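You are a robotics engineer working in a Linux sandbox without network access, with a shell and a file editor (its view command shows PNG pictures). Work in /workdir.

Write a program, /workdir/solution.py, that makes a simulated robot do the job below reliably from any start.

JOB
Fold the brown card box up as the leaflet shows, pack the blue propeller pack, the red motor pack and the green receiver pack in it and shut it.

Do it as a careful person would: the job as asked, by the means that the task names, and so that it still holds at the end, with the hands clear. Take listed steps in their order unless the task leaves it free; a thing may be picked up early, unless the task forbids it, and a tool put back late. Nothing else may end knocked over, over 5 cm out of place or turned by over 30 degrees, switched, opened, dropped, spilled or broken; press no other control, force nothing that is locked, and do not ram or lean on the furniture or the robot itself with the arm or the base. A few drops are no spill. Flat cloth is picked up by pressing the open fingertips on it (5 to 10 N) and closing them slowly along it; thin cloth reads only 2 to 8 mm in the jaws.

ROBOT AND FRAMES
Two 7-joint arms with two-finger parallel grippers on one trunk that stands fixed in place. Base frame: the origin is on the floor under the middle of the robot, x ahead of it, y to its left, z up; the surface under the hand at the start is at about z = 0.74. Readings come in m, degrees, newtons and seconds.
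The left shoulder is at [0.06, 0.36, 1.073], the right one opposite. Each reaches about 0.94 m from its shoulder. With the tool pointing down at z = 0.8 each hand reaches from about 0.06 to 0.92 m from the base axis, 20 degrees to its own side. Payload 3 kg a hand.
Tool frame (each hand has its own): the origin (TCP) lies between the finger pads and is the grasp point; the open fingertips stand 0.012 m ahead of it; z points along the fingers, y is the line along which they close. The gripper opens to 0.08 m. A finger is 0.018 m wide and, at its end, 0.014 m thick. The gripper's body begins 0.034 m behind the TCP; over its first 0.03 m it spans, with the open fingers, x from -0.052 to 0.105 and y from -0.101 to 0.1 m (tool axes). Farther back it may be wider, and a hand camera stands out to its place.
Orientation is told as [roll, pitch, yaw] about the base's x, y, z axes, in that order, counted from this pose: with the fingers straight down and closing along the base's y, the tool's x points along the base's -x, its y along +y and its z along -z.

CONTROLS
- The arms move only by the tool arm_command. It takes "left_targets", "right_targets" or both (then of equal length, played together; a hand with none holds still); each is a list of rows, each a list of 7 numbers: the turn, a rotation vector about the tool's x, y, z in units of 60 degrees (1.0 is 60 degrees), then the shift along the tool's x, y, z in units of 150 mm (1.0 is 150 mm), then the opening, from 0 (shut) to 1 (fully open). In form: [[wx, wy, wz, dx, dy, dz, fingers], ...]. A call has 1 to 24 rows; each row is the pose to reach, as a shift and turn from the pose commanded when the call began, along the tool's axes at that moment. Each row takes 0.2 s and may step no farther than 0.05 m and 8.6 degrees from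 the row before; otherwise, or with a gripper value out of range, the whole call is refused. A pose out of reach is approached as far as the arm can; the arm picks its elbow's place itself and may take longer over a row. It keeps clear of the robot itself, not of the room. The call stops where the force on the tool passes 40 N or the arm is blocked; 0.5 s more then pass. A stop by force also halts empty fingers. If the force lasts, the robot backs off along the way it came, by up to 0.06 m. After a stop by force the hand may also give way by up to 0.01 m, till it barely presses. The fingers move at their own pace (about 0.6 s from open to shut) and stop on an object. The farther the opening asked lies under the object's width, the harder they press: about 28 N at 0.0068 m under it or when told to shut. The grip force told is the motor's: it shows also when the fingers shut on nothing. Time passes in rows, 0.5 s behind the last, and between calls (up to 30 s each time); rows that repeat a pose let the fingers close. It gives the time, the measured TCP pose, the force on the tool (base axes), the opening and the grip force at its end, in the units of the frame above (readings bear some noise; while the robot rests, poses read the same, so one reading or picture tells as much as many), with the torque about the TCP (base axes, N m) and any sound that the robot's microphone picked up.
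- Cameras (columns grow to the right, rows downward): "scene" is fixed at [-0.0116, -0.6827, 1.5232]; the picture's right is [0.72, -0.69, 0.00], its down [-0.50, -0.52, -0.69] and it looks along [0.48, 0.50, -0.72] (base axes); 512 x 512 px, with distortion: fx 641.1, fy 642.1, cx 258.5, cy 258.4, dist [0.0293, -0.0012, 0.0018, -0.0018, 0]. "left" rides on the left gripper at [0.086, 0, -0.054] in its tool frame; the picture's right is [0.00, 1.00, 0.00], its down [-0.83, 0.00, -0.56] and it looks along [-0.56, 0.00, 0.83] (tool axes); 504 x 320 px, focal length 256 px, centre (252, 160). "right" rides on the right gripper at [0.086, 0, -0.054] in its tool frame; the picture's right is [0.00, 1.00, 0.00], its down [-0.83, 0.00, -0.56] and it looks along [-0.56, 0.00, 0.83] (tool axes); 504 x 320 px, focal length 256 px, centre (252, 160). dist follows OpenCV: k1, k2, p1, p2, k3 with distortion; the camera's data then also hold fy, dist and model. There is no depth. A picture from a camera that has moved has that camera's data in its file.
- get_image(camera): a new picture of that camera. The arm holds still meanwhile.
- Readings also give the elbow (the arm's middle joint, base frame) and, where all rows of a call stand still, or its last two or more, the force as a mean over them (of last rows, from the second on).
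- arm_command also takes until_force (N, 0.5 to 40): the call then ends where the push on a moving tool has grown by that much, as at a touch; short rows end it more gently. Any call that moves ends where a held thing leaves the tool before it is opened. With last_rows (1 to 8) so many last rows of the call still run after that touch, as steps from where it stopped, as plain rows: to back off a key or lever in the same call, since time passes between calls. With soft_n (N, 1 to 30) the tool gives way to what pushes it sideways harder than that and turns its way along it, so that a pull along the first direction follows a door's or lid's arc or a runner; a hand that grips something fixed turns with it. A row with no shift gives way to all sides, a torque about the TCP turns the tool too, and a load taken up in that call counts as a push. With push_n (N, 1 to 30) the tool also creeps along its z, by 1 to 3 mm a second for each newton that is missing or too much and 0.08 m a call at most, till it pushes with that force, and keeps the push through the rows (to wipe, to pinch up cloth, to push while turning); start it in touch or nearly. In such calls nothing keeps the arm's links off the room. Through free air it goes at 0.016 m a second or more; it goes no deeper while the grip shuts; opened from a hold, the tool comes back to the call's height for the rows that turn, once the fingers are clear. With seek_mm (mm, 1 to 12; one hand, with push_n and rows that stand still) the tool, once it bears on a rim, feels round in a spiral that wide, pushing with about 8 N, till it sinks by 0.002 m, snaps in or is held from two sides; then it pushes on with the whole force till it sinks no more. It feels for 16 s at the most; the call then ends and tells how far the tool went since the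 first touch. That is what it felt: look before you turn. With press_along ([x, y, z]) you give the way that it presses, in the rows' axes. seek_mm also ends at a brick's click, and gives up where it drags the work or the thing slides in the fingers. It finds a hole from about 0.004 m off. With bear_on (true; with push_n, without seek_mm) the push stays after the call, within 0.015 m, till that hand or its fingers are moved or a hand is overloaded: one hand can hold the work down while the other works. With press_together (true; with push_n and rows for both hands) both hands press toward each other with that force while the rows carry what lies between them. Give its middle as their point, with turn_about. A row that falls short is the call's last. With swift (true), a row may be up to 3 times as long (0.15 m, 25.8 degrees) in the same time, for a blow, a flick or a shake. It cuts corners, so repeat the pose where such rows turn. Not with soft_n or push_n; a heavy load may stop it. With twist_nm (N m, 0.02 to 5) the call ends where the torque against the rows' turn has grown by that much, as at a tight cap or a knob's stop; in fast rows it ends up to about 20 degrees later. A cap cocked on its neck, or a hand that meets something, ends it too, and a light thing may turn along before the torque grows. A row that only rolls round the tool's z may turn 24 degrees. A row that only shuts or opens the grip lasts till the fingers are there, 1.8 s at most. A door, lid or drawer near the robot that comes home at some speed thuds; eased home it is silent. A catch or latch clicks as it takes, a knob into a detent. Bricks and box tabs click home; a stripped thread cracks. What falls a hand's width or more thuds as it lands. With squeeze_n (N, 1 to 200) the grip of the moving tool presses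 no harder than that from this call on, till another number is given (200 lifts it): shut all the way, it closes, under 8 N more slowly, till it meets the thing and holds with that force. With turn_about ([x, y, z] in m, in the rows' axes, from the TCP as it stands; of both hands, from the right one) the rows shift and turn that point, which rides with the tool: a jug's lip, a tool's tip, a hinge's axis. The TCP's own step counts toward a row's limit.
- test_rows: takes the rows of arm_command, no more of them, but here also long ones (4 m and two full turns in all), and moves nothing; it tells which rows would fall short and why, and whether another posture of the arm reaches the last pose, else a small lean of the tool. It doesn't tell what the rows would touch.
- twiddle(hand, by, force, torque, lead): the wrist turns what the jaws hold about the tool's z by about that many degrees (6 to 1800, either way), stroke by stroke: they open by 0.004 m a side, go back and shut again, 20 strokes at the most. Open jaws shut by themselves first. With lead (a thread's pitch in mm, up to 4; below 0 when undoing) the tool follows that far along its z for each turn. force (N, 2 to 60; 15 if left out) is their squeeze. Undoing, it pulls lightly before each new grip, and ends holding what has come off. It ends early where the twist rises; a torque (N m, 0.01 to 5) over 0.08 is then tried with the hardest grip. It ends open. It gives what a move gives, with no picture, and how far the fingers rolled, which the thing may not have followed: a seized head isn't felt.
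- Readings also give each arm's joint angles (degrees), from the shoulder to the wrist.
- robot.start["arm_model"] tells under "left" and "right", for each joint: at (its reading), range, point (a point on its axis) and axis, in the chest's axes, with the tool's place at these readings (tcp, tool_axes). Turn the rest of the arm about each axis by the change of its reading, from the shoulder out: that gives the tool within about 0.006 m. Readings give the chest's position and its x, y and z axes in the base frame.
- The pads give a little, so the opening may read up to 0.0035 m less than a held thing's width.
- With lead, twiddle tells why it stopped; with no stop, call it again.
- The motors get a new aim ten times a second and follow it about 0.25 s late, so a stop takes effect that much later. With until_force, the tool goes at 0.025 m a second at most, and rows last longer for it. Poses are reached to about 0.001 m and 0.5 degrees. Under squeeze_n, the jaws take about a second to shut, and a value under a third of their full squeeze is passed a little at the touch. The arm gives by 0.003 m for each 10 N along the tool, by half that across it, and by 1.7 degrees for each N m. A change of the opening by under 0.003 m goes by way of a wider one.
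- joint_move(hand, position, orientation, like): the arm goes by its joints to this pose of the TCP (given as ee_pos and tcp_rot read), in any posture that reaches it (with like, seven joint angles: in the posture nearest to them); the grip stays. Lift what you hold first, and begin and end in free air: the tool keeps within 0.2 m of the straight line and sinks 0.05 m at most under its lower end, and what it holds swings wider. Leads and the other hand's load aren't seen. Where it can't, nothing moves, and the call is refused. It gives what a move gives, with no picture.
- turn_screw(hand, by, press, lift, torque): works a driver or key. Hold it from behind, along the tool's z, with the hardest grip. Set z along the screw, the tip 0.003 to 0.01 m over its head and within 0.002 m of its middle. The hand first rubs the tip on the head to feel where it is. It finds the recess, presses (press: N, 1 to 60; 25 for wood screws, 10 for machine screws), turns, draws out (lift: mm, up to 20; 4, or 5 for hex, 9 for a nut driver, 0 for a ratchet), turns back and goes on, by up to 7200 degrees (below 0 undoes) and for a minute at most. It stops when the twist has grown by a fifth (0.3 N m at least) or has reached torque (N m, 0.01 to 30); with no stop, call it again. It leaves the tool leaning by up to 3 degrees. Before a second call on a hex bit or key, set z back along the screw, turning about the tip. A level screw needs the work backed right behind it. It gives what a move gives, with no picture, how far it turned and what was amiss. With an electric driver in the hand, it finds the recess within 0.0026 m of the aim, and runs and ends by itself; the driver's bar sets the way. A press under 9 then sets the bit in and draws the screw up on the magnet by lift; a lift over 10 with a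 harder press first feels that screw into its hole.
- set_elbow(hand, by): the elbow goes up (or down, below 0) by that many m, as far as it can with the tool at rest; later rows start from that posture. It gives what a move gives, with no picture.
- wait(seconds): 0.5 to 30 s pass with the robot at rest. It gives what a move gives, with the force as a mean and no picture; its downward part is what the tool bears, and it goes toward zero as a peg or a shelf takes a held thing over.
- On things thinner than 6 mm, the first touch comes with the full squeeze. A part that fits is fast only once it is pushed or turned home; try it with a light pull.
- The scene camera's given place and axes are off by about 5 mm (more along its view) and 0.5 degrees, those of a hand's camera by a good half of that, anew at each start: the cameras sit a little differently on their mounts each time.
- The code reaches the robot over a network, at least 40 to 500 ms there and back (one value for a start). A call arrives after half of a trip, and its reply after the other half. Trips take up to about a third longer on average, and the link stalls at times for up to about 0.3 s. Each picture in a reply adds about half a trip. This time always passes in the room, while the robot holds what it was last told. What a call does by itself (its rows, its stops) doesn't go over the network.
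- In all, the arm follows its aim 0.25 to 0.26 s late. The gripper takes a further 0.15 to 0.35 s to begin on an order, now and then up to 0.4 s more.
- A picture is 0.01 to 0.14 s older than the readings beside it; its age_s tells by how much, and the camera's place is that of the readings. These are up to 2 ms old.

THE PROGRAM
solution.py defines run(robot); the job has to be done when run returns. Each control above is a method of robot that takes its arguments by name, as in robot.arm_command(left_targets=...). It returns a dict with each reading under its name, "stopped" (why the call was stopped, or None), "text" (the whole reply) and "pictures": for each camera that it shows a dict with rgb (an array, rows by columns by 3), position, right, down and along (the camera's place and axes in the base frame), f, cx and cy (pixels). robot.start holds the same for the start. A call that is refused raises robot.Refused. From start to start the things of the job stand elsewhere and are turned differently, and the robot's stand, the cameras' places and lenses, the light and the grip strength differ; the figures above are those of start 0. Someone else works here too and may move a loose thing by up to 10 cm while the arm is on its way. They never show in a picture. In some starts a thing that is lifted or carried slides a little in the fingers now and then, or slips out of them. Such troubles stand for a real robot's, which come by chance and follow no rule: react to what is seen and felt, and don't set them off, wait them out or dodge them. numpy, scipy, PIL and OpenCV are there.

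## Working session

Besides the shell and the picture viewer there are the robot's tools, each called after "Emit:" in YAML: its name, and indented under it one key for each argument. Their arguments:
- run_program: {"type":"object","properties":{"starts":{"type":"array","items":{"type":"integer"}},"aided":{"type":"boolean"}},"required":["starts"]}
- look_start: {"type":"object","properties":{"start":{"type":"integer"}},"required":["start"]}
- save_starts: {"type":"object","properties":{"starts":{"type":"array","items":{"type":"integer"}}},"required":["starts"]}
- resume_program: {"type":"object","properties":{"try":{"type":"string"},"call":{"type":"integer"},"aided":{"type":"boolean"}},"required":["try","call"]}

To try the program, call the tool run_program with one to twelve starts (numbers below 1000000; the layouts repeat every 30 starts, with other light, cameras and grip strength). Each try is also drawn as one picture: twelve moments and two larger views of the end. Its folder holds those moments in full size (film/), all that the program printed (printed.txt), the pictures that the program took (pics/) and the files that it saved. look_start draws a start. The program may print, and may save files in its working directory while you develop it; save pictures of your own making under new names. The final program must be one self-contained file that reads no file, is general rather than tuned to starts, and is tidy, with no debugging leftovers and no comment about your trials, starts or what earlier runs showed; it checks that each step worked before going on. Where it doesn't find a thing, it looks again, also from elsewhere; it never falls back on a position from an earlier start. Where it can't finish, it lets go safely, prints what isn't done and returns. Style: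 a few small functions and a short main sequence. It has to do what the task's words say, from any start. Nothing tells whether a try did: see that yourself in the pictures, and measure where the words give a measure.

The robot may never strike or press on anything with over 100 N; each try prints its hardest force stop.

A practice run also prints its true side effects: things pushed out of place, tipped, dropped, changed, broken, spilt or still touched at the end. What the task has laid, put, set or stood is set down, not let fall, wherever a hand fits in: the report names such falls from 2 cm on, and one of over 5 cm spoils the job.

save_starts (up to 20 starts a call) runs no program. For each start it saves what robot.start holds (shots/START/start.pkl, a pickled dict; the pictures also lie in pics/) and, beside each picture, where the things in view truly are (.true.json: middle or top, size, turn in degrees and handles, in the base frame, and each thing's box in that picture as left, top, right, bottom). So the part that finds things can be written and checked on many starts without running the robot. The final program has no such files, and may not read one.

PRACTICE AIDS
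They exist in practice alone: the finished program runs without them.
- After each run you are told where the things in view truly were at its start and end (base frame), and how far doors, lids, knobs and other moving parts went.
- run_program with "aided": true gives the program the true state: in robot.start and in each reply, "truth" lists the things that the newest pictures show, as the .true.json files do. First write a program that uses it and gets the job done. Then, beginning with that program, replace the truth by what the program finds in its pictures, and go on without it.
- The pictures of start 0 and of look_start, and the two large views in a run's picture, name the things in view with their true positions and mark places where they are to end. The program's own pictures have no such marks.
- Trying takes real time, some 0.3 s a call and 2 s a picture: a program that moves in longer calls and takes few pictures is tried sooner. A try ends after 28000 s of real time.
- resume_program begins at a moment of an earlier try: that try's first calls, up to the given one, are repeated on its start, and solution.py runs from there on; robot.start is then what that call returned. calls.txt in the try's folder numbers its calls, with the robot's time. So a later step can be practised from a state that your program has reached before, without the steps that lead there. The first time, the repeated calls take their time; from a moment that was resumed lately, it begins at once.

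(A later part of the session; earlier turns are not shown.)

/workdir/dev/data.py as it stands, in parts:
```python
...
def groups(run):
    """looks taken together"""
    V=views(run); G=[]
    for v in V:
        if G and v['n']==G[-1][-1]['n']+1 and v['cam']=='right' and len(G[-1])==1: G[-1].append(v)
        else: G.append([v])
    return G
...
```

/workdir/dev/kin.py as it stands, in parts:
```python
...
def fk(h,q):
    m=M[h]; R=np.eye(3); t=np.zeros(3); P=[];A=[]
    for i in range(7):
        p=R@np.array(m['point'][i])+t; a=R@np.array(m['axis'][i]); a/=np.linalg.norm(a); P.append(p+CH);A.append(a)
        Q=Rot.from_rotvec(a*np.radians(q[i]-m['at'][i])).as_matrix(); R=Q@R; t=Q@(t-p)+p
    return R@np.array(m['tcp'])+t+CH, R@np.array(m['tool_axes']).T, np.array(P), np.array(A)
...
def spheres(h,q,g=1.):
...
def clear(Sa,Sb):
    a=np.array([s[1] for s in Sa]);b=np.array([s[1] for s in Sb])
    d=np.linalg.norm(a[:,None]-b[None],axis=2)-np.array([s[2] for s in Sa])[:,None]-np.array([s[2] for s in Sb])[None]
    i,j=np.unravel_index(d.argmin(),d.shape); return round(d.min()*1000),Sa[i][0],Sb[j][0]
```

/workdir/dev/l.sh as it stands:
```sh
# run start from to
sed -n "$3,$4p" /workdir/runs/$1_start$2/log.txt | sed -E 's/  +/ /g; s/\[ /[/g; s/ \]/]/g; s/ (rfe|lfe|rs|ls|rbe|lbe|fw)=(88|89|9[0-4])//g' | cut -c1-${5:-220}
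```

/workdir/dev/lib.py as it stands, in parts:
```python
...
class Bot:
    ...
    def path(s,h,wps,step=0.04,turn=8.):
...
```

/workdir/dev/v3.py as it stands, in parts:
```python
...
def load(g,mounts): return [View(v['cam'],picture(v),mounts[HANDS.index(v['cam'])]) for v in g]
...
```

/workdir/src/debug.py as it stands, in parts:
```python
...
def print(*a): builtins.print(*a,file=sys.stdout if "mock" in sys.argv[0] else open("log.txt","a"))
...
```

View /workdir/runs/102_start15/film.png

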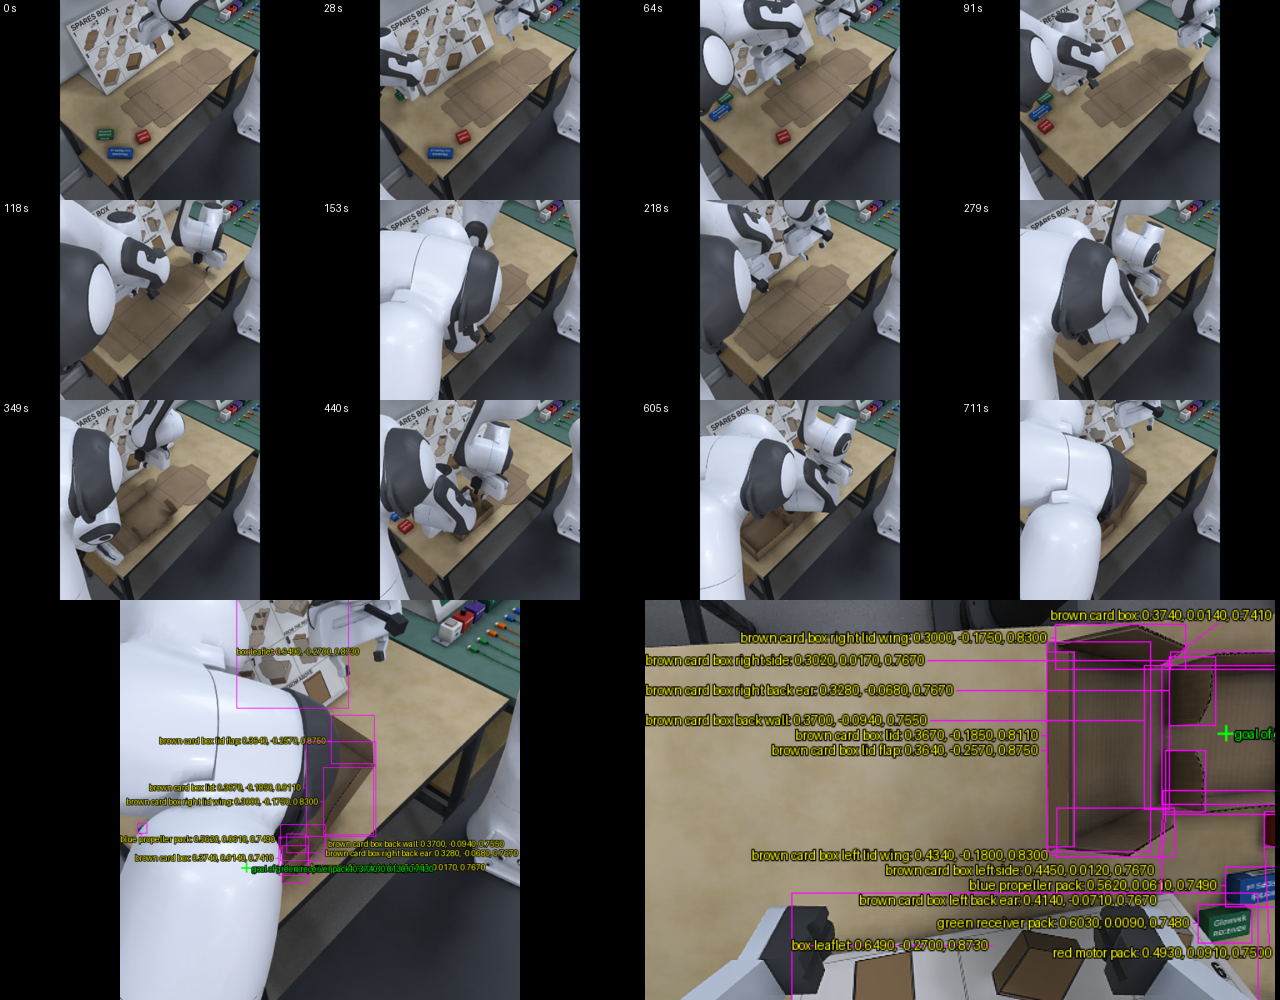

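```bash
cd /workdir; grep -E "^\((31[2-9]|32[0-2])," runs/102_start15/joints.txt; grep -E "^\[(31[2-9]|32[0-2])\]" runs/102_start15/log.txt | cut -c1-60; ls shots/15 shots/15/pics; python3 - <<'E'
import json,glob
for f in sorted(glob.glob('/workdir/shots/15/**/*.true.json',recursive=True)):
    t=json.load(open(f)); t=t.get('things',t) if isinstance(t,dict) else t
    print(f)
    for x in t:
        if 'card box' not in x['name']: print('  ',{k:v for k,v in x.items() if k not in('box',)})
E
```

```text
(312, [-104.2, 3.9, 135.9, 136.4, 10.7, 67.4, 26.3], [30.9, -13.5, -32.1, 146.3, 4.5, 68.6, 2.2], False, False)
(313, [-114.2, -43.4, 143.6, 103.2, 35.4, 45.4, -80.0], [30.9, -13.4, -32.0, 146.3, 4.4, 68.5, 2.4], False, False)
(314, [-114.2, -43.4, 143.6, 103.2, 35.4, 45.4, -80.0], [30.9, -13.4, -32.0, 146.3, 4.4, 68.5, 2.4], False, False)
(315, [-114.0, -49.8, 143.8, 101.0, 41.6, 43.4, -81.6], [30.9, -13.4, -32.0, 146.3, 4.4, 68.5, 2.4], False, False)
(316, [-114.2, -51.1, 144.2, 100.7, 42.4, 42.9, -81.9], [30.9, -13.4, -32.0, 146.3, 4.4, 68.5, 2.4], False, False)
(317, [-114.2, -51.1, 144.2, 100.8, 42.4, 42.8, -81.9], [30.9, -13.4, -31.9, 146.3, 4.4, 68.5, 2.4], False, False)
(318, [-114.2, -51.1, 144.2, 100.8, 42.4, 42.8, -81.9], [30.9, -13.4, -32.0, 146.3, 4.4, 68.5, 2.4], False, False)
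(319, [-105.7, -35.2, 132.6, 104.2, 31.5, 55.0, -76.2], [30.8, -13.5, -31.9, 146.3, 4.4, 68.5, 2.4], False, True)
(320, [-105.2, -34.9, 131.9, 104.4, 30.9, 56.3, -76.0], [30.6, -14.0, -31.5, 145.9, 4.2, 69.4, 2.8], False, True)
(321, [-104.4, -34.3, 131.1, 105.0, 30.1, 57.6, -75.6], [30.3, -14.5, -31.4, 145.8, 4.0, 69.9, 2.9], False, True)
(322, [-103.9, -34.2, 130.5, 105.2, 29.7, 58.8, -75.3], [30.1, -15.1, -31.0, 145.5, 3.8, 70.9, 3.3], False, True)
[312] stow:907 R[  41.  -348.7  214.3] g80.1/0 F[0 0 0] b[ 1
[313] pick:862 L[230.3   3.2  75.4] g80.1/0 F[-1  0  0] b[ 1
[315] pick:871 L[231.    1.5  29.4] g51.9/0 F[0 0 0] b[ 1 -2
[316] pick:872 L[229.2   2.6  18.1] g51.9/0 F[1 0 2] b[ 1 -2
[317] let_go:1030 L[229.1   2.5  18.2] g65.9/0 F[0 0 1] b[ 1
[318] let_go:1030 R[  40.8 -348.5  213.9] g80.1/0 F[0 0 0] b
[319] travel:194 L[226.5   5.8 175.3] g65.9/0 F[ 0  0 -1] R[
[320] travel:194 L[221.9   9.8 176.5] g79.8/0 F[0 1 0] R[  4
[321] travel:194 L[215.4  13.6 178.7] g79.8/0 F[1 0 0] R[  4
[322] travel:194 L[211.   16.5 179.7] g79.8/0 F[ 0 -1  0] R[
shots/15:
pics
start.pkl

shots/15/pics:
000_left.json
000_left.png
000_left.true.json
000_right.json
000_right.png
000_right.true.json
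000_scene.json
000_scene.png
000_scene.true.json
/workdir/shots/15/pics/000_left.true.json
   {'name': 'blue propeller pack', 'centre': [0.318, 0.078, 0.749], 'size': [0.084, 0.034, 0.018], 'yaw': 40.0, 'tilt': 0, 'foot_top_z': [0.74, 0.758]}
   {'name': 'red motor pack', 'centre': [0.305, -0.019, 0.75], 'size': [0.044, 0.04, 0.02], 'yaw': 68.0, 'tilt': 0, 'foot_top_z': [0.74, 0.76]}
   {'name': 'green receiver pack', 'centre': [0.414, 0.064, 0.748], 'size': [0.058, 0.034, 0.017], 'yaw': -136.0, 'tilt': 0, 'foot_top_z': [0.74, 0.757]}
   {'name': 'box leaflet', 'centre': [0.649, -0.27, 0.873], 'size': [0.42, 0.193, 0.265], 'yaw': -90.0, 'tilt': 0, 'foot_top_z': [0.74, 1.005]}
/workdir/shots/15/pics/000_right.true.json
   {'name': 'blue propeller pack', 'centre': [0.318, 0.078, 0.749], 'size': [0.084, 0.034, 0.018], 'yaw': 40.0, 'tilt': 0, 'foot_top_z': [0.74, 0.758]}
   {'name': 'red motor pack', 'centre': [0.305, -0.019, 0.75], 'size': [0.044, 0.04, 0.02], 'yaw': 68.0, 'tilt': 0, 'foot_top_z': [0.74, 0.76]}
   {'name': 'green receiver pack', 'centre': [0.414, 0.064, 0.748], 'size': [0.058, 0.034, 0.017], 'yaw': -136.0, 'tilt': 0, 'foot_top_z': [0.74, 0.757]}
   {'name': 'box leaflet', 'centre': [0.649, -0.27, 0.873], 'size': [0.42, 0.193, 0.265], 'yaw': -90.0, 'tilt': 0, 'foot_top_z': [0.74, 1.005]}
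/workdir/shots/15/pics/000_scene.true.json
   {'name': 'blue propeller pack', 'centre': [0.318, 0.078, 0.749], 'size': [0.084, 0.034, 0.018], 'yaw': 40.0, 'tilt': 0, 'foot_top_z': [0.74, 0.758]}
   {'name': 'red motor pack', 'centre': [0.305, -0.019, 0.75], 'size': [0.044, 0.04, 0.02], 'yaw': 68.0, 'tilt': 0, 'foot_top_z': [0.74, 0.76]}
   {'name': 'green receiver pack', 'centre': [0.414, 0.064, 0.748], 'size': [0.058, 0.034, 0.017], 'yaw': -136.0, 'tilt': 0, 'foot_top_z': [0.74, 0.757]}
   {'name': 'box leaflet', 'centre': [0.649, -0.27, 0.873], 'size': [0.42, 0.193, 0.265], 'yaw': -90.0, 'tilt': 0, 'foot_top_z': [0.74, 1.005]}
```

```bash
cd /workdir; cat dev/kin.py | head -50; python3 - <<'E'
from PIL import Image
import glob
fs=['runs/102_start15/film/00_0s.png','shots/15/pics/000_left.png','shots/15/pics/000_right.png']
ims=[Image.open(f).convert('RGB') for f in fs]
print([i.size for i in ims])
W=Image.new('RGB',(1030,650))
W.paste(ims[0].resize((512,512)),(0,0)); W.paste(ims[1],(520,0)); W.paste(ims[2],(520,325)); W.save('/tmp/m.png')
E
ls runs/102_start15/pics | head -20
```

```text
import numpy as np, pickle
from scipy.spatial.transform import Rotation as Rot
M=pickle.load(open('/workdir/shots/0/start.pkl','rb'))['arm_model']
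CH=np.array([0,0,1.073])
def fk(h,q):
    m=M[h]; R=np.eye(3); t=np.zeros(3); P=[];A=[]
    for i in range(7):
        p=R@np.array(m['point'][i])+t; a=R@np.array(m['axis'][i]); a/=np.linalg.norm(a); P.append(p+CH);A.append(a)
        Q=Rot.from_rotvec(a*np.radians(q[i]-m['at'][i])).as_matrix(); R=Q@R; t=Q@(t-p)+p
    return R@np.array(m['tcp'])+t+CH, R@np.array(m['tool_axes']).T, np.array(P), np.array(A)
def ik(h,p,R,q0=None,it=60):
    m=M[h]; q=np.array(m['at'] if q0 is None else q0,float); lo,hi=np.array(m['range']).T
    for _ in range(it):
        x,Q,P,A=fk(h,q)
        e=np.r_[p-x,0.3*Rot.from_matrix(R@Q.T).as_rotvec()]
        J=np.vstack([np.cross(A,x-P).T,0.3*A.T]); Ji=J.T@np.linalg.inv(J@J.T+1e-4*np.eye(6))
        n=np.zeros(7); n[2]=-np.radians(q[2]-10)*0.2; n[4]=-np.radians(q[4])*0.1
        d=Ji@e+(np.eye(7)-Ji@J)@n; d*=min(1,0.3/max(abs(d).max(),1e-9))
        q=np.clip(q+np.degrees(d),lo,hi)
        if np.linalg.norm(e)<2e-4 and abs(d).max()<2e-3: break
    return q,np.linalg.norm(e)
def spheres(h,q,g=1.):
    x,R,P,A=fk(h,q); S=[]
    def add(n,pts,r): S.extend((n,p,r) for p in pts)
    L=lambda a,b,n: np.linspace(a,b,n)
    T=lambda *v: x+R@np.array(v)/1000
    for z in(-46,-70,-90):
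        for xx in(-18,18): add('hand',L(T(xx,-90,z),T(xx,90,z),9),0.013)
    add('cam',[T(86,0,-56)],0.02); add('cam',L(T(30,0,-90),T(80,0,-62),4),0.008)
    add('plug',[T(-38,0,-95),T(-38,0,-70)],0.017)
    for s in(-1,1):
        add('finger',L(T(0,s*(7+40*g),4),T(0,s*(16+40*g),-30),4),0.009)
    add('l7',L(T(0,0,-115),T(0,0,-255),6),0.046); add('l7',[T(0,-60,-128),T(0,60,-128)],0.028)
    W=P[5]; a=A[5]*(-1 if h=='left' else 1)
    add('l6',L(W,T(0,0,-207),3),0.05); add('l6',L(W,W+a*0.08,3),0.05)
    E=P[3]; u=(W-E)/np.linalg.norm(W-E); u=A[4]*np.sign(A[4]@u)
    add('l5',L(W+a*0.095,W+a*0.07-u*0.16,5),0.04); add('l5',L(W-u*0.17,W-u*0.36,5),0.06)
    add('elbow',L(E-A[3]*0.06,E+A[3]*0.06,3),0.06)
    return S
def clear(Sa,Sb):
    a=np.array([s[1] for s in Sa]);b=np.array([s[1] for s in Sb])
    d=np.linalg.norm(a[:,None]-b[None],axis=2)-np.array([s[2] for s in Sa])[:,None]-np.array([s[2] for s in Sb])[None]
    i,j=np.unravel_index(d.argmin(),d.shape); return round(d.min()*1000),Sa[i][0],Sb[j][0]
[(640, 400), (504, 320), (504, 320)]
000_left.json
000_left.png
000_right.json
000_right.png
000_scene.json
000_scene.png
002_left.json
002_left.png
003_right.json
003_right.png
006_left.json
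006_left.png
007_right.json
007_right.png
009_left.json
009_left.png
010_right.json
010_right.png
013_left.json
013_left.png
```

View /tmp/m.png

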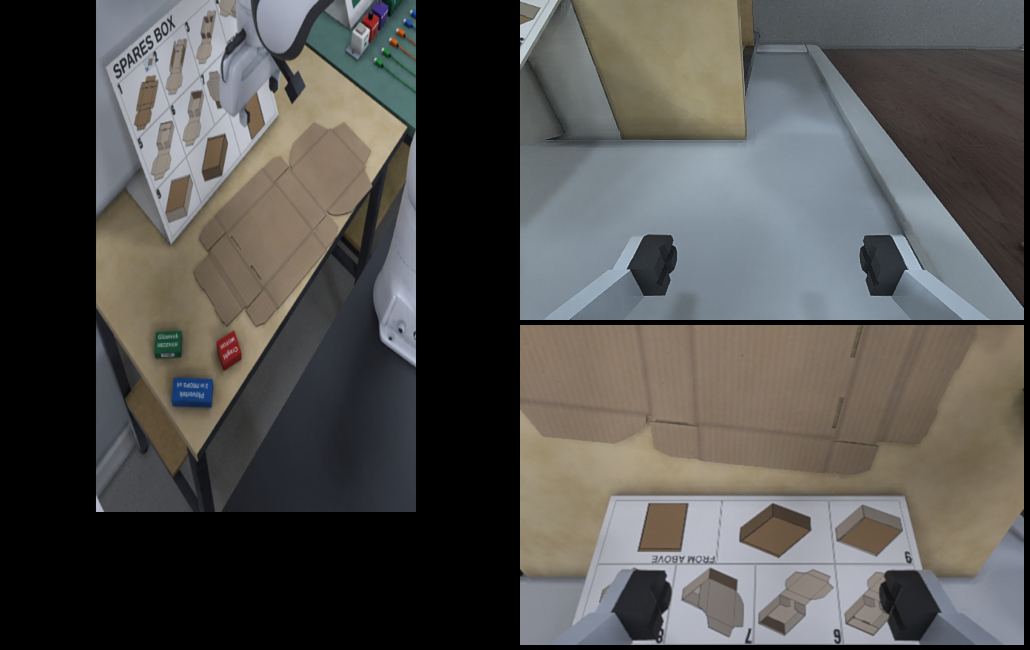

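```bash
cd /workdir; cat > dev/wall.py <<'E'
import sys,glob,ast,numpy as np
sys.path.insert(0,'/workdir/dev')
from kin import *
for d in sys.argv[1:]:
    foot=ast.literal_eval(open(d+'/state.txt').readlines()[-1])[3][0]
    best={}
    for l in open(d+'/joints.txt'):
        n,ql,qr,_,le=ast.literal_eval(l)
        for h,q in(('left',ql),('right',qr)):
            S=spheres(h,q); m=max(S,key=lambda s:s[1][0]+s[2]); v=1000*(m[1][0]+m[2])-foot
            best.setdefault(h,[]).append((round(v),n,m[0],round(1000*fk(h,q)[0][0]-foot),le))
    print(d[-12:],round(foot),*[sorted(v)[::-1][:3] for v in best.values()])
E
python3 dev/wall.py runs/102_start*
```

```text
s/102_start1 605 [(55, 16, 'hand', -48, False), (53, 18, 'hand', -50, False), (53, 17, 'hand', -50, False)] [(31, 155, 'hand', -72, False), (31, 154, 'hand', -72, False), (31, 153, 'hand', -73, False)]
/102_start11 654 [(46, 88, 'hand', -59, False), (44, 89, 'hand', -60, False), (24, 64, 'hand', -80, False)] [(32, 106, 'hand', -71, False), (32, 105, 'hand', -71, False), (32, 104, 'hand', -71, False)]
/102_start13 554 [(153, 20, 'hand', 50, False), (153, 19, 'hand', 50, False), (153, 18, 'hand', 50, False)] [(30, 159, 'hand', -74, False), (29, 160, 'hand', -74, False), (23, 73, 'l7', -75, False)]
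/102_start15 552 [(155, 315, 'hand', 52, False), (155, 314, 'hand', 51, False), (155, 313, 'hand', 51, False)] [(34, 166, 'hand', -69, False), (33, 165, 'hand', -70, False), (23, 91, 'l7', -73, False)]
/102_start23 552 [(42, 99, 'hand', -61, False), (42, 98, 'hand', -61, False), (42, 97, 'hand', -61, False)] [(38, 116, 'hand', -65, False), (37, 115, 'hand', -66, False), (24, 37, 'l7', -73, False)]
/102_start27 604 [(154, 354, 'hand', 50, False), (154, 353, 'hand', 50, False), (154, 18, 'hand', 51, False)] [(36, 150, 'hand', -68, False), (36, 149, 'hand', -68, False), (36, 148, 'hand', -67, False)]
s/102_start4 653 [(41, 87, 'hand', -64, False), (40, 88, 'hand', -64, False), (33, 278, 'hand', -63, False)] [(36, 105, 'hand', -68, False), (36, 104, 'hand', -68, False), (36, 103, 'hand', -68, False)]
s/102_start5 604 [(48, 267, 'hand', -50, False), (48, 266, 'hand', -50, False), (48, 253, 'hand', -25, False)] [(36, 110, 'hand', -67, False), (36, 109, 'hand', -68, False), (26, 37, 'l7', -71, False)]
s/102_start6 653 [(115, 274, 'hand', 19, False), (115, 273, 'hand', 19, False), (114, 272, 'hand', 18, False)] [(33, 130, 'hand', -70, False), (33, 129, 'hand', -70, False), (33, 128, 'hand', -70, False)]
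s/102_start7 546 [(153, 16, 'hand', 50, False), (152, 325, 'hand', 49, False), (152, 20, 'hand', 49, False)] [(30, 139, 'hand', -73, False), (30, 138, 'hand', -73, False), (21, 66, 'l7', -76, False)]
s/102_start8 605 [(44, 86, 'hand', -61, False), (44, 85, 'hand', -60, False), (25, 61, 'hand', -79, False)] [(35, 103, 'hand', -68, False), (35, 102, 'hand', -68, False), (35, 101, 'hand', -68, False)]
s/102_start9 653 [(154, 16, 'hand', 51, False), (153, 20, 'hand', 50, False), (153, 19, 'hand', 50, False)] [(34, 121, 'hand', -70, False), (34, 120, 'hand', -70, False), (34, 119, 'hand', -70, False)]
```

```bash
cd /workdir; python3 - <<'E'
import sys,ast,numpy as np
sys.path.insert(0,'/workdir/dev')
from kin import *
np.set_printoptions(precision=0,suppress=True,linewidth=200)
for l in open('runs/102_start15/joints.txt'):
    n,ql,qr,_,le=ast.literal_eval(l)
    if n in(313,316,319,320,322):
        x,R,P,A=fk('left',ql); print(n,'tcp',1000*x,'elbow',1000*P[3],'wrist',1000*P[5],'j7',1000*P[6],'axis5',A[5].round(2), 'R x',R[:,0].round(2).tolist(),'z',R[:,2].round(2).tolist())
        print('   clear',clear(spheres('left',ql),spheres('right',qr)))
        S=spheres('left',ql)
        for g in('hand','cam','l7','l6','l5'):
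            p=np.array([s[1] for s in S if s[0]==g]); r=np.array([s[2] for s in S if s[0]==g])[:,None]
            print('     ',g,1000*(p-r).min(0),1000*(p+r).max(0))
E
grep -n "^31[5-9]\|^32[0-2]" runs/102_start15/calls.txt | cut -c1-200; sed -n 288,291p runs/102_start15/log.txt | cut -c150-700
```

```text
313 tcp [604.  11. 827.] elbow [ 213.  138. 1257.] wrist [ 518.   29. 1034.] j7 [604.  11. 927.] axis5 [ 0.  1. -0.] R x [0.02, 1.0, -0.0] z [-0.0, -0.0, -1.0]
   clear (147, 'l5', 'hand')
      hand [500. -21. 860.] [707.  44. 931.]
      cam [585.  33. 863.] [625. 117. 925.]
      l7 [516. -35. 896.] [ 692.   58. 1128.]
      l6 [ 453. -100.  984.] [ 654.   79. 1085.]
      l5 [ 207. -105.  995.] [ 540.  139. 1348.]
316 tcp [603.  10. 770.] elbow [ 222.  117. 1219.] wrist [517.  22. 978.] j7 [603.  10. 870.] axis5 [ 0.  1. -0.] R x [-0.01, 1.0, 0.0] z [-0.01, 0.0, -1.0]
   clear (143, 'l5', 'hand')
      hand [500. -21. 802.] [706.  42. 874.]
      cam [582.  32. 806.] [622. 116. 868.]
      l7 [515. -36. 839.] [ 691.   56. 1071.]
      l6 [ 456. -107.  927.] [ 654.   72. 1028.]
      l5 [ 215. -112.  938.] [ 544.  114. 1303.]
319 tcp [599.  14. 927.] elbow [ 180.  157. 1299.] wrist [ 515.   34. 1134.] j7 [ 600.   14. 1027.] axis5 [ 0.  1. -0.] R x [-0.01, 1.0, -0.0] z [-0.01, -0.0, -1.0]
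   clear (167, 'l5', 'l5')
      hand [496. -18. 959.] [ 703.   46. 1030.]
      cam [578.  36. 963.] [ 618.  120. 1025.]
      l7 [512. -32. 996.] [ 688.   60. 1228.]
      l6 [ 447.  -94. 1084.] [ 650.   84. 1184.]
      l5 [ 169.  -98. 1094.] [ 533.  161. 1403.]
320 tcp [596.  18. 929.] elbow [ 179.  158. 1301.] wrist [ 514.   36. 1138.] j7 [ 598.   17. 1029.] axis5 [0. 1. 0.] R x [-0.01, 1.0, 0.01] z [-0.02, 0.01, -1.0]
   clear (169, 'l5', 'l5')
      hand [493. -15. 960.] [ 701.   49. 1034.]
      cam [576.  39. 966.] [ 616.  123. 1027.]
      l7 [510. -31. 998.] [ 686.   63. 1230.]
      l6 [ 446.  -92. 1086.] [ 650.   86. 1188.]
      l5 [ 167.  -97. 1097.] [ 532.  163. 1405.]
322 tcp [586.  25. 932.] elbow [ 174.  160. 1304.] wrist [ 511.   38. 1144.] j7 [ 591.   21. 1031.] axis5 [0. 1. 0.] R x [-0.01, 1.0, 0.04] z [-0.05, 0.04, -1.0]
   clear (172, 'l5', 'hand')
      hand [485. -11. 959.] [ 694.   56. 1040.]
      cam [567.  44. 971.] [ 607.  129. 1031.]
      l7 [ 505.  -30. 1000.] [ 680.   67. 1232.]
      l6 [ 442.  -89. 1088.] [ 647.   88. 1194.]
      l5 [ 163.  -94. 1101.] [ 529.  164. 1409.]
315:315 697.8 s arm_command
316:316 699.4 s arm_command
317:317 700.9 s arm_command
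318:318 701.9 s arm_command
319:319 703.9 s arm_command
320:320 705.1 s arm_command
321:321 706.4 s arm_command
322:322 707.6 s arm_command



f=49 ['the left wrist leant on something, up to 59 N', 'stopped in row 7 (left hand): the arm was blocked; the commanded pose is now the measured one']
```

View /workdir/runs/102_start15/pics/314_left.png

```text
The path /workdir/runs/102_start15/pics/314_left.png does not exist. Please provide a valid path.
```

```bash
cd /workdir; grep -n "nbe=7\|nbe=6\|nbe=5\|nbe=8" runs/102_start9/log.txt | head -3 | cut -c1-200; bash dev/l.sh 102 9 196 268 175
```

```text
223:[243] crease:292 lF[-5  3 26] R[  39.8 -255.    35.1] g50.0/0 F[0 1 0] b[9 0 4]-6 t3 fbe=95 bw=3 fs=91 fw=10 iw=98 wt=81 nbe=78 ns=92 nw=20 
224:[244] crease:292 lF[-5  3 26] R[  11.1 -255.2    5.8] g49.9/0 F[ 1 -1  0] b[9 0 4]-6 t3 fbe=95 bw=3 fs=91 fw=10 iw=98 wt=81 nbe=78 ns=92 nw=20 
225:[245] crease:293 lF[-4  3 24] R[  52.1 -254.1   73.2] g49.8/0 F[0 0 0] b[9 0 4]-6 t2 fbe=95 bw=3 fs=91 fw=10 iw=98 wt=81 FW=90 nbe=77 ns=92 
[215] lift_edge:253 L[-126.3 -215.7 1.2] g0.1/22 F[0 0 0] rF[-10 -1 31] b[0 0 0]-0 fs=90 fw=9 nbe=96 ns=90 
[216] lift_edge:258 L[-126.3 -215.9 0.1] g0.1/22 F[0 0 0] rF[-10 -1 31] b[0 0 0]-0 fs=90 fw=9 nbe=96 ns=90 
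[217] lift_edge:258 L[-125. -215.7 0.7] g0.1/22 F[0 0 0] rF[-10 -1 31] b[0 0 0]1 fs=90 fw=9 nbe=96 ns=90 
[218] lift_edge:258 L[-124.1 -216.5 0.] g0.1/23 F[0 0 0] rF[-10 0 31] b[0 0 0]1 fs=90 fw=9 nbe=96 ns=90 
[219] lift_edge:258 L[-121.4 -215.5 3.7] g0.1/22 F[0 0 0] rF[-10 -1 31] b[0 0 0]1 fs=90 fw=9 nbe=96 ns=90 
[220] lift_edge:258 L[-120.2 -215.8 3.5] g0.1/23 F[0 0 0] rF[-10 -1 31] b[0 0 0]1 fs=90 fw=9 nbe=96 ns=90 
[221] lift_edge:258 L[-118.6 -215.3 2.2] g0.1/23 F[0 0 0] rF[-10 0 31] b[0 0 0]1 fs=90 fw=9 nbe=96 ns=90 
[222] lift_edge:258 L[-117.7 -215.5 1.4] g0.1/22 F[-3 0 0] rF[-10 -1 31] b[0 0 0]1 fs=89 fw=9 nbe=96 ns=90 
[223] lift_edge:258 L[-117.6 -215.5 1.1] g0.1/23 F[-3 0 1] rF[-9 -1 31] b[0 0 0]-0 fs=89 fw=9 nbe=96 ns=90 
[224] lift_edge:258 L[-116.7 -215.7 0.7] g0.1/23 F[-6 1 2] rF[-7 -1 30] b[2 0 0]-0 fs=89 fw=9 nbe=96 ns=90 
[225] lift_edge:258 L[-116.4 -215.6 0.7] g0.1/23 F[-7 1 2] rF[-7 0 30] b[2 0 0]-0 fs=89 fw=9 nbe=96 ns=90 
[226] lift_edge:258 L[-115.7 -215.7 0.6] g0.1/23 F[-10 4 4] rF[-5 -1 28] b[2 0 0]-0 fs=89 fw=9 nbe=96 ns=90 
[227] lift_edge:258 L[-114.9 -215.9 0.8] g0.1/23 F[-11 3 2] rF[-3 -1 27] b[3 0 0]-0 fs=89 fw=9 nbe=96 ns=90 
[228] lift_edge:258 L[-113.8 -215.9 0.5] g0.1/23 F[-12 3 2] rF[-1 -1 27] b[4 0 0]-0 fs=89 fw=9 nbe=96 ns=90 
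[229] lift_edge:258 L[-113.1 -215.7 0.6] g0.1/22 F[-13 2 2] rF[1 -2 26] b[6 0 0]-0 fs=89 fw=9 nbe=96 ns=90 
[230] lift_edge:258 L[-112.7 -216.1 0.6] g0.1/22 F[-16 6 5] rF[2 -2 25] b[6 -1 0]-0 fs=89 fw=9 nbe=96 ns=90 
[231] lift_edge:258 L[-111.7 -216.2 0.6] g0.1/23 F[-17 6 3] rF[4 -2 24] b[6 -1 0]-0 fs=89 fw=9 nbe=96 ns=90 
[232] lift_edge:259 L[-89. -216.2 32.8] g0.1/23 F[-1 0 1] rF[7 -2 24] b[9 -1 0]-0 fs=89 fw=9 nbe=96 ns=90 nw=20 
[233] crack:269 L[-127.2 -216.3 10.3] g0.1/23 F[0 0 1] rF[6 -3 24] b[9 -1 0]-0 fs=89 fw=9 nbe=96 ns=90 nw=20 
[234] travel:194 L[21.6 100.1 169.] g80.0/0 F[-1 1 0] R[22. -188.5 169.7] g80.1/0 F[0 0 0] b[8 -1 0]-0 fs=89 fw=9 iw=98 wt=81 FW=90 nbe=96 
SEE[236] box True 0.9 [474.5 -101. -1.2] err [-0.1 0.6 -0.1] nw18 G[83 188] R[226 118] B[186 176]
[237] travel:194 L[1.4 -77.6 89.7] g80.0/0 F[0 1 0] R[90. -254.9 89.6] g50.0/0 F[0 0 0] b[1 -1 0]0 fs=89 fw=9 iw=98 wt=81 FW=90 nbe=96 ns=90 
[238] pin:206 L[-0.5 -84.6 51.1] g79.1/0 F[-3 1 14] b[1 -1 0]0 fs=89 fw=9 iw=98 wt=81 FW=90 ns=91 
[239] pin:209 L[-0. -85.1 50.8] g78.6/0 F[-3 2 22] b[1 -1 0]0 fs=89 fw=9 iw=98 wt=81 FW=90 ns=92 
[240] pin:209 L[0.4 -85.2 50.7] g78.7/0 F[-4 3 25] b[1 -1 0]0 fs=89 fw=9 iw=98 wt=81 FW=90 ns=92 
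[241] pin:209 L[0.5 -85.2 50.7] g78.7/0 F[-3 1 26] b[1 -1 0]0 fs=89 fw=9 iw=98 wt=81 FW=90 ns=92 
[242] crease:290 lF[-2 1 26] R[89.9 -255.5 9.7] g50.0/0 F[0 0 0] b[1 -1 0]0 fs=89 fw=9 iw=98 wt=81 FW=90 ns=92 
[243] crease:292 lF[-5 3 26] R[39.8 -255. 35.1] g50.0/0 F[0 1 0] b[9 0 4]-6 t3 fbe=95 bw=3 fs=91 fw=10 iw=98 wt=81 nbe=78 ns=92 nw=20 
[244] crease:292 lF[-5 3 26] R[11.1 -255.2 5.8] g49.9/0 F[1 -1 0] b[9 0 4]-6 t3 fbe=95 bw=3 fs=91 fw=10 iw=98 wt=81 nbe=78 ns=92 nw=20 
[245] crease:293 lF[-4 3 24] R[52.1 -254.1 73.2] g49.8/0 F[0 0 0] b[9 0 4]-6 t2 fbe=95 bw=3 fs=91 fw=10 iw=98 wt=81 FW=90 nbe=77 ns=92 
[246] travel:194 L[8.1 98.2 171.2] g80.2/0 F[-1 -1 0] R[18.3 -190.8 169.2] g79.9/0 F[0 1 0] b[8 0 0]-6 fs=91 fw=10 iw=98 wt=81 FW=90 ns=91 
SEE[248] box True 0.9 [481.2 -100. -7.] err [-0.6 0.9 0.1] fw7/10 G[57 193] R[206 138] B[161 192]
[249] travel:194 L[1. 82. 87.1] g35.4/0 F[0 0 1] b[1 -1 0]-0 fs=91 fw=10 iw=98 wt=81 FW=90 nbe=77 ns=91 
[250] slide:392 L[-0.7 84.9 31.4] g35.4/0 F[1 1 -1] b[1 -1 0]-0 fs=91 fw=10 iw=98 wt=81 FW=90 nbe=77 ns=91 
[251] grip:127 L[-0.8 84.7 31.8] g9.5/15 F[0 0 0] b[1 1 0]-0 fs=91 fw=10 iw=99 wt=81 FW=90 nbe=77 ns=91 
[252] slide:395 L[-26.3 81.3 31.6] g9.5/15 F[0 -1 3] b[-14 -2 0]7 fs=91 fw=10 iw=99 wt=81 FW=90 nbe=77 ns=91 
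[253] grip:127 L[-26.1 81.5 30.7] g35.3/0 F[0 0 1] b[-14 -2 0]7 fs=91 fw=10 iw=98 wt=81 FW=90 nbe=77 ns=91 
[254] travel:194 L[-9.4 98.7 169.6] g79.9/0 F[-1 0 -1] R[29.1 -188. 169.2] g79.9/0 F[0 0 0] b[-14 -2 0]7 fs=91 fw=10 iw=98 wt=81 FW=90 nbe=77 
SEE[256] box True 0.93 [466.8 -99.3 -0.1] err [-0.1 0.2 -0.2] nbe98/77 G[94 184] R[236 112] B[197 171]
[257] travel:194 L[-34. -207.9 89.5] g79.9/0 F[0 0 0] R[126.2 -255.2 88.8] g0.0/23 F[0 0 0] b[0 -1 0]0 fs=91 fw=10 wt=81 nbe=77 ns=91 nw=20 
[258] pin:206 L[-31.4 -216.3 6.1] g80.0/0 F[-2 2 11] b[0 -1 0]0 fs=91 fw=10 iw=98 nbe=77 ns=91 nw=20 
[259] pin:209 L[-31.4 -216.3 6.] g80.0/0 F[-3 6 20] b[0 -1 0]0 fs=91 fw=10 iw=98 nbe=77 ns=91 nw=20 
[260] pin:209 L[-31.1 -216.9 5.7] g80.0/0 F[-5 10 27] b[0 -2 0]0 fs=91 fw=10 iw=98 nbe=77 ns=91 nw=20 
[261] pin:209 L[-31.1 -216.9 5.7] g80.0/0 F[-4 10 27] b[0 -2 0]0 fs=91 fw=10 iw=98 nbe=77 ns=91 nw=20 
[262] lift_edge:253 lF[-4 9 26] R[124.3 -255.5 2.6] g0.0/23 F[0 0 0] b[1 -2 0]0 fs=91 fw=10 iw=98 nbe=77 ns=91 nw=20 
[263] lift_edge:258 lF[-4 10 26] R[124.9 -255.7 1.1] g0.0/23 F[0 0 0] b[1 -2 0]0 fs=91 fw=10 iw=98 nbe=77 ns=91 nw=20 
[264] lift_edge:258 lF[-4 9 26] R[123.6 -254.6 0.6] g0.0/23 F[0 0 1] b[1 -2 0]0 fs=91 fw=10 iw=98 nbe=77 ns=91 nw=20 
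[265] lift_edge:258 lF[-4 9 27] R[122.3 -254.9 0.8] g0.0/23 F[0 0 0] b[1 -2 0]0 fs=91 fw=10 iw=98 nbe=77 ns=91 nw=20 
[266] lift_edge:258 lF[-4 9 26] R[120.3 -254.7 0.8] g0.0/23 F[1 0 0] b[1 -2 0]0 fs=91 fw=10 iw=98 nbe=77 ns=91 nw=20 
[267] lift_edge:258 lF[-3 8 26] R[119.9 -255.2 1.8] g0.0/22 F[3 2 0] b[1 -3 0]0 fs=91 fw=11 iw=98 nbe=77 ns=91 nw=20 
[268] lift_edge:258 lF[-4 8 26] R[120.1 -255.2 0.9] g0.0/23 F[6 1 1] b[1 -3 0]0 fs=91 fw=10 iw=98 nbe=77 ns=91 nw=20 
[269] lift_edge:258 lF[-4 8 26] R[119.9 -255.6 1.] g0.0/23 F[9 1 1] b[1 -3 0]0 fs=91 fw=10 iw=98 nbe=77 ns=91 nw=20 
[270] lift_edge:258 lF[-4 7 26] R[119.4 -256. 1.8] g0.0/22 F[13 -1 1] b[1 -3 0]0 fs=91 fw=11 iw=98 nbe=77 ns=91 nw=20 
[271] lift_edge:258 lF[-4 7 26] R[119.1 -256.1 2.] g0.0/23 F[14 -2 2] b[1 -3 0]0 fs=91 fw=12 iw=98 nbe=77 ns=91 nw=20 
[272] lift_edge:258 lF[-5 8 26] R[118.4 -256.6 1.7] g0.0/22 F[17 -3 2] b[1 -3 0]0 fs=91 fw=11 iw=98 nbe=77 ns=91 nw=20 
[273] lift_edge:259 lF[-6 7 26] R[98.5 -255.8 28.6] g0.0/23 F[4 -2 -2] b[1 -3 0]0 fs=91 fw=58 iw=98 nbe=77 ns=91 nw=20 
[274] crack:269 lF[-5 6 25] R[127.4 -255.7 9.2] g0.0/23 F[0 -1 0] b[1 -4 0]0 fs=91 fw=27 iw=98 nbe=77 ns=91 nw=20 
[275] travel:194 L[22. 96.6 168.1] g79.9/0 F[0 -1 0] R[21.4 -190.4 168.6] g79.9/0 F[-1 1 -1] b[1 -3 0]0 fs=91 fw=27 iw=98 wt=81 FW=90 nbe=77 
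SEE[277] box True 0.92 [467.3 -101.2 -0.3] err [-0.3 0.4 -0.] fw38/27 nbe98/77 G[93 186] R[235 114] B[196 173]
[278] travel:194 L[4.7 -80.8 89.9] g79.9/0 F[0 2 0] R[89.1 -254.6 88.3] g49.8/0 F[0 0 0] b[1 -1 0]0 fs=91 fw=27 iw=98 wt=81 FW=90 nbe=77 ns=91 
[279] pin:206 L[-2. -82.2 48.6] g80.0/1 F[-3 2 11] b[1 -1 2]0 t1 bw=1 fs=91 fw=27 iw=98 wt=81 FW=90 nbe=76 ns=91 
[280] pin:209 L[-2.4 -83. 48.6] g79.7/0 F[-4 1 16] b[1 -1 2]0 t2 bw=2 fs=91 fw=27 iw=98 wt=81 FW=90 nbe=76 ns=91 
[281] pin:209 L[-2.2 -83.5 48.3] g79.3/0 F[-5 1 21] b[1 -1 4]0 t2 bw=2 fs=91 fw=27 iw=98 wt=81 FW=90 nbe=75 ns=92 
[282] pin:209 L[-1.9 -83.6 48.1] g79.2/0 F[-6 2 24] b[1 -1 4]0 t2 bw=2 fs=92 fw=27 iw=98 wt=81 FW=90 nbe=75 ns=92 
[283] crease:290 lF[-4 2 24] R[91.8 -255.9 9.7] g49.8/0 F[0 0 0] b[1 -1 4]0 t2 bw=3 fs=92 fw=27 iw=98 wt=81 FW=90 nbe=75 ns=92 
[284] crease:292 lF[-4 1 25] R[41.5 -255.8 36.3] g50.5/2 F[5 -1 0] b[2 -2 4]-1 t2 bw=2 fs=92 iw=98 wt=81 nbe=75 ns=92 nw=20 
[285] crease:292 lF[-4 2 24] R[11.3 -255.5 10.2] g49.5/0 F[-2 1 3] b[3 -2 2]-1 t2 bw=2 fs=92 fw=170 iw=98 wt=81 nbe=74 ns=92 nw=20 
[286] crease:293 lF[-3 2 23] R[55.1 -255.6 72.1] g50.3/0 F[0 0 -1] b[3 -2 2]-1 t2 bw=2 fs=92 iw=98 wt=81 nbe=73 ns=92 nw=20 
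[287] travel:194 L[15.4 102.6 170.6] g79.8/0 F[0 0 0] R[21.6 -190.6 170.3] g80.2/0 F[-1 0 0] b[2 -1 0]-1 fs=92 iw=98 wt=81 FW=90 nbe=76 
SEE[289] box True 0.93 [468.9 -102.1 -1.] err [-0.5 0.4 0.] fw90/89 nbe98/76 G[89 188] R[232 118] B[192 176]
[290] travel:194 L[-91.7 -217.1 92.4] g50.1/0 F[0 0 1] R[2. -329.6 90.8] g69.7/0 F[0 0 0] b[0 0 0]0 fs=92 wt=81 nbe=76 ns=91 nw=20 
[291] pin:206 R[0.1 -330.8 5.9] g69.5/0 F[-6 3 24] b[0 -1 0]0 fs=92 wt=81 nbe=76 ns=91 nw=20 
[292] pin:209 R[0.1 -330.8 5.9] g69.5/0 F[-6 2 29] b[0 -1 0]0 fs=92 wt=81 nbe=76 ns=91 nw=20 
```

```bash
cd /workdir; cat dev/v7.py; cat dev/v6.py; grep -E "^\((77|98|104|120|129)," runs/102_start13/state.txt | cut -c1-150
```

```text
import sys; sys.path.insert(0,'dev')
exec(open("dev/v1.py").read().split("if __name__")[0])
def overlay(w,shape):
    im=np.ascontiguousarray(w.rgb.copy()); c=np.dstack([np.uint8(255*w.card)]*3); c[w.seen<0.5]=(0,0,120)
    m=w.silhouette(placed(shape)); e=m-cv2.erode(m,np.ones((3,3)))
    im[e>0]=(255,255,0); c[e>0]=(255,0,0)
    return np.hstack([np.rot90(im,2),np.rot90(c,2)])
if __name__=='__main__':
    rows=[]
    for a in sys.argv[1:]:
        run,i=a.split(':'); G=groups(glob.glob(f'runs/{run}')[0]); S=true_shapes(G); g=G[int(i)]
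        r=[overlay(View(v['cam'],picture(v),np.zeros(7)),S[int(i)]) for v in g]
        rows.append(np.hstack(r+[0*r[0]]*(2-len(r))))
    Image.fromarray(np.vstack(rows)).save('/tmp/m.png')
import sys,time; sys.path.insert(0,'dev')
exec(open("dev/v1.py").read().split("if __name__")[0])
np.set_printoptions(precision=1,suppress=True,linewidth=200)
Pack = namedtuple("Pack", "name size berth channel purity")
PACKS = (Pack("green receiver pack", (58, 34, 17), (-28, 26), 1, 0.2), Pack("red motor pack", (44, 40, 20), (33, 26), 0, 0.5),
         Pack("blue propeller pack", (84, 34, 18), (0, -37), 2, 0.27))
class Replay:
    def look(s,c): return picture(s.g[HANDS.index(c)])
_r=refine
def refine(*a):
    global FIT; r=_r(*a); FIT=r[2]; return r
def ab(k): return ''.join(w[0] for w in k.split())
for run in sys.argv[1:]:
    G=groups(run); S=true_shapes(G); A=Replay(); e=Eyes(A); V=[]; FS=[]; ER=[]; t=time.time()
    for g in G[:3]: A.g=g; V+=e.views()
    print(run,e.find_things(V[:2]),e.find_things(V),(e.shape-S[2])[:3],e.leaflet.origin,len(e.packs),round(time.time()-t,1))
    for i,(g,T) in enumerate(zip(G,S)):
        if i<3 or g[0]['tag'][0]=='pack': continue
        A.g=g; t=time.time(); ex=dict(g[0]['tag'][1])
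        if ex.get('front wall')==58: ex={'front wall':47,'wall top':17,'inner wall':4}
        ok=e.see_box(ex,[v['cam'] for v in g]); d=e.shape-T; FS.append(FIT); ER.append(d[:3])
        bad=[f"{ab(k)}{a:.0f}/{b:.0f}" for k,a,b in zip(FOLDS,e.shape[3:],T[3:]) if abs(a-b)>(5 if k in ex else 8) and k in truth_of(g) and not (ab(k) in('wt','iw') and e.box.fold['front wall']>80)]
        if not ok or FIT<0.8 or np.abs(d[:2]).max()>2 or bad: print('  ',i,ok,round(FIT,2),d[:3],[ab(k) for k in ex],*bad,round(time.time()-t,1))
    print('   fits',np.percentile(FS,[0,10,50]).round(2).tolist(),'err',np.median(ER,0),np.std(ER,0))
(77, [363.78, -95.87, -0.65, 0.0, 0.0, 0.0, 0.0, 0.0, 0.0, 21.82, 0.0, 0.0, 0.0, 0.0, 0.0, 0.0, 0.0], [[0.294, 1.512, 0.142, 0.065, -0.093, -0.091, -0
(98, [363.78, -95.87, -0.65, 0.0, 0.0, 0.0, 0.0, 0.0, 0.0, 21.82, 0.0, 0.0, 0.0, 0.0, 0.0, 0.0, 0.0], [[0.294, 1.512, 0.142, 0.065, -0.093, -0.091, -0
(104, [367.62, -95.19, -0.94, 0.0, 0.0, 0.52, 0.0, 0.0, 0.0, 15.85, 1.79, 2.11, 2.09, 13.54, 4.64, 0.6, 71.36], [[0.294, 1.512, 0.142, 0.065, -0.093, 
(120, [366.62, -95.19, -0.72, 0.0, 0.86, 1.24, 0.0, 0.0, 0.0, 60.59, 6.04, 1.54, 3.51, 13.74, 0.0, 1.03, 71.19], [[0.294, 1.512, 0.142, 0.065, -0.093,
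(129, [366.05, -95.37, -0.84, 0.0, 0.86, 1.24, 0.0, 0.0, 0.0, 59.89, 6.04, 1.54, 3.51, 65.35, 0.0, 1.03, 71.19], [[0.294, 1.512, 0.142, 0.065, -0.093,
```

```bash
cd /workdir; python3 - <<'E'
import sys; sys.path.insert(0,'dev')
exec(open("dev/v1.py").read().split("if __name__")[0])
G=groups('runs/102_start13')
for i,g in enumerate(G): print(i,[v['n'] for v in g],end='; ')
E
```

```text
0 [2, 3]; 1 [5, 6]; 2 [8, 9]; 3 [11]; 4 [20]; 5 [22, 23]; 6 [25]; 7 [34]; 8 [36, 37]; 9 [42, 43]; 10 [49, 50]; 11 [55, 56]; 12 [76, 77]; 13 [97, 98]; 14 [100, 101]; 15 [103, 104]; 16 [113, 114]; 17 [116, 117]; 18 [119, 120]; 19 [128, 129]; 20 [138, 139]; 21 [147, 148]; 22 [157, 158]; 23 [165, 166]; 24 [184, 185]; 25 [191, 192]; 
```

```bash
cd /workdir; python3 dev/v7.py 102_start13:12 102_start13:13 102_start13:15; python3 -c "
from PIL import Image
i=Image.open('/tmp/m.png'); print(i.size); i.resize((i.size[0]*3//4,i.size[1]*3//4)).save('/tmp/m.png')"
```

```text
(2016, 960)
```

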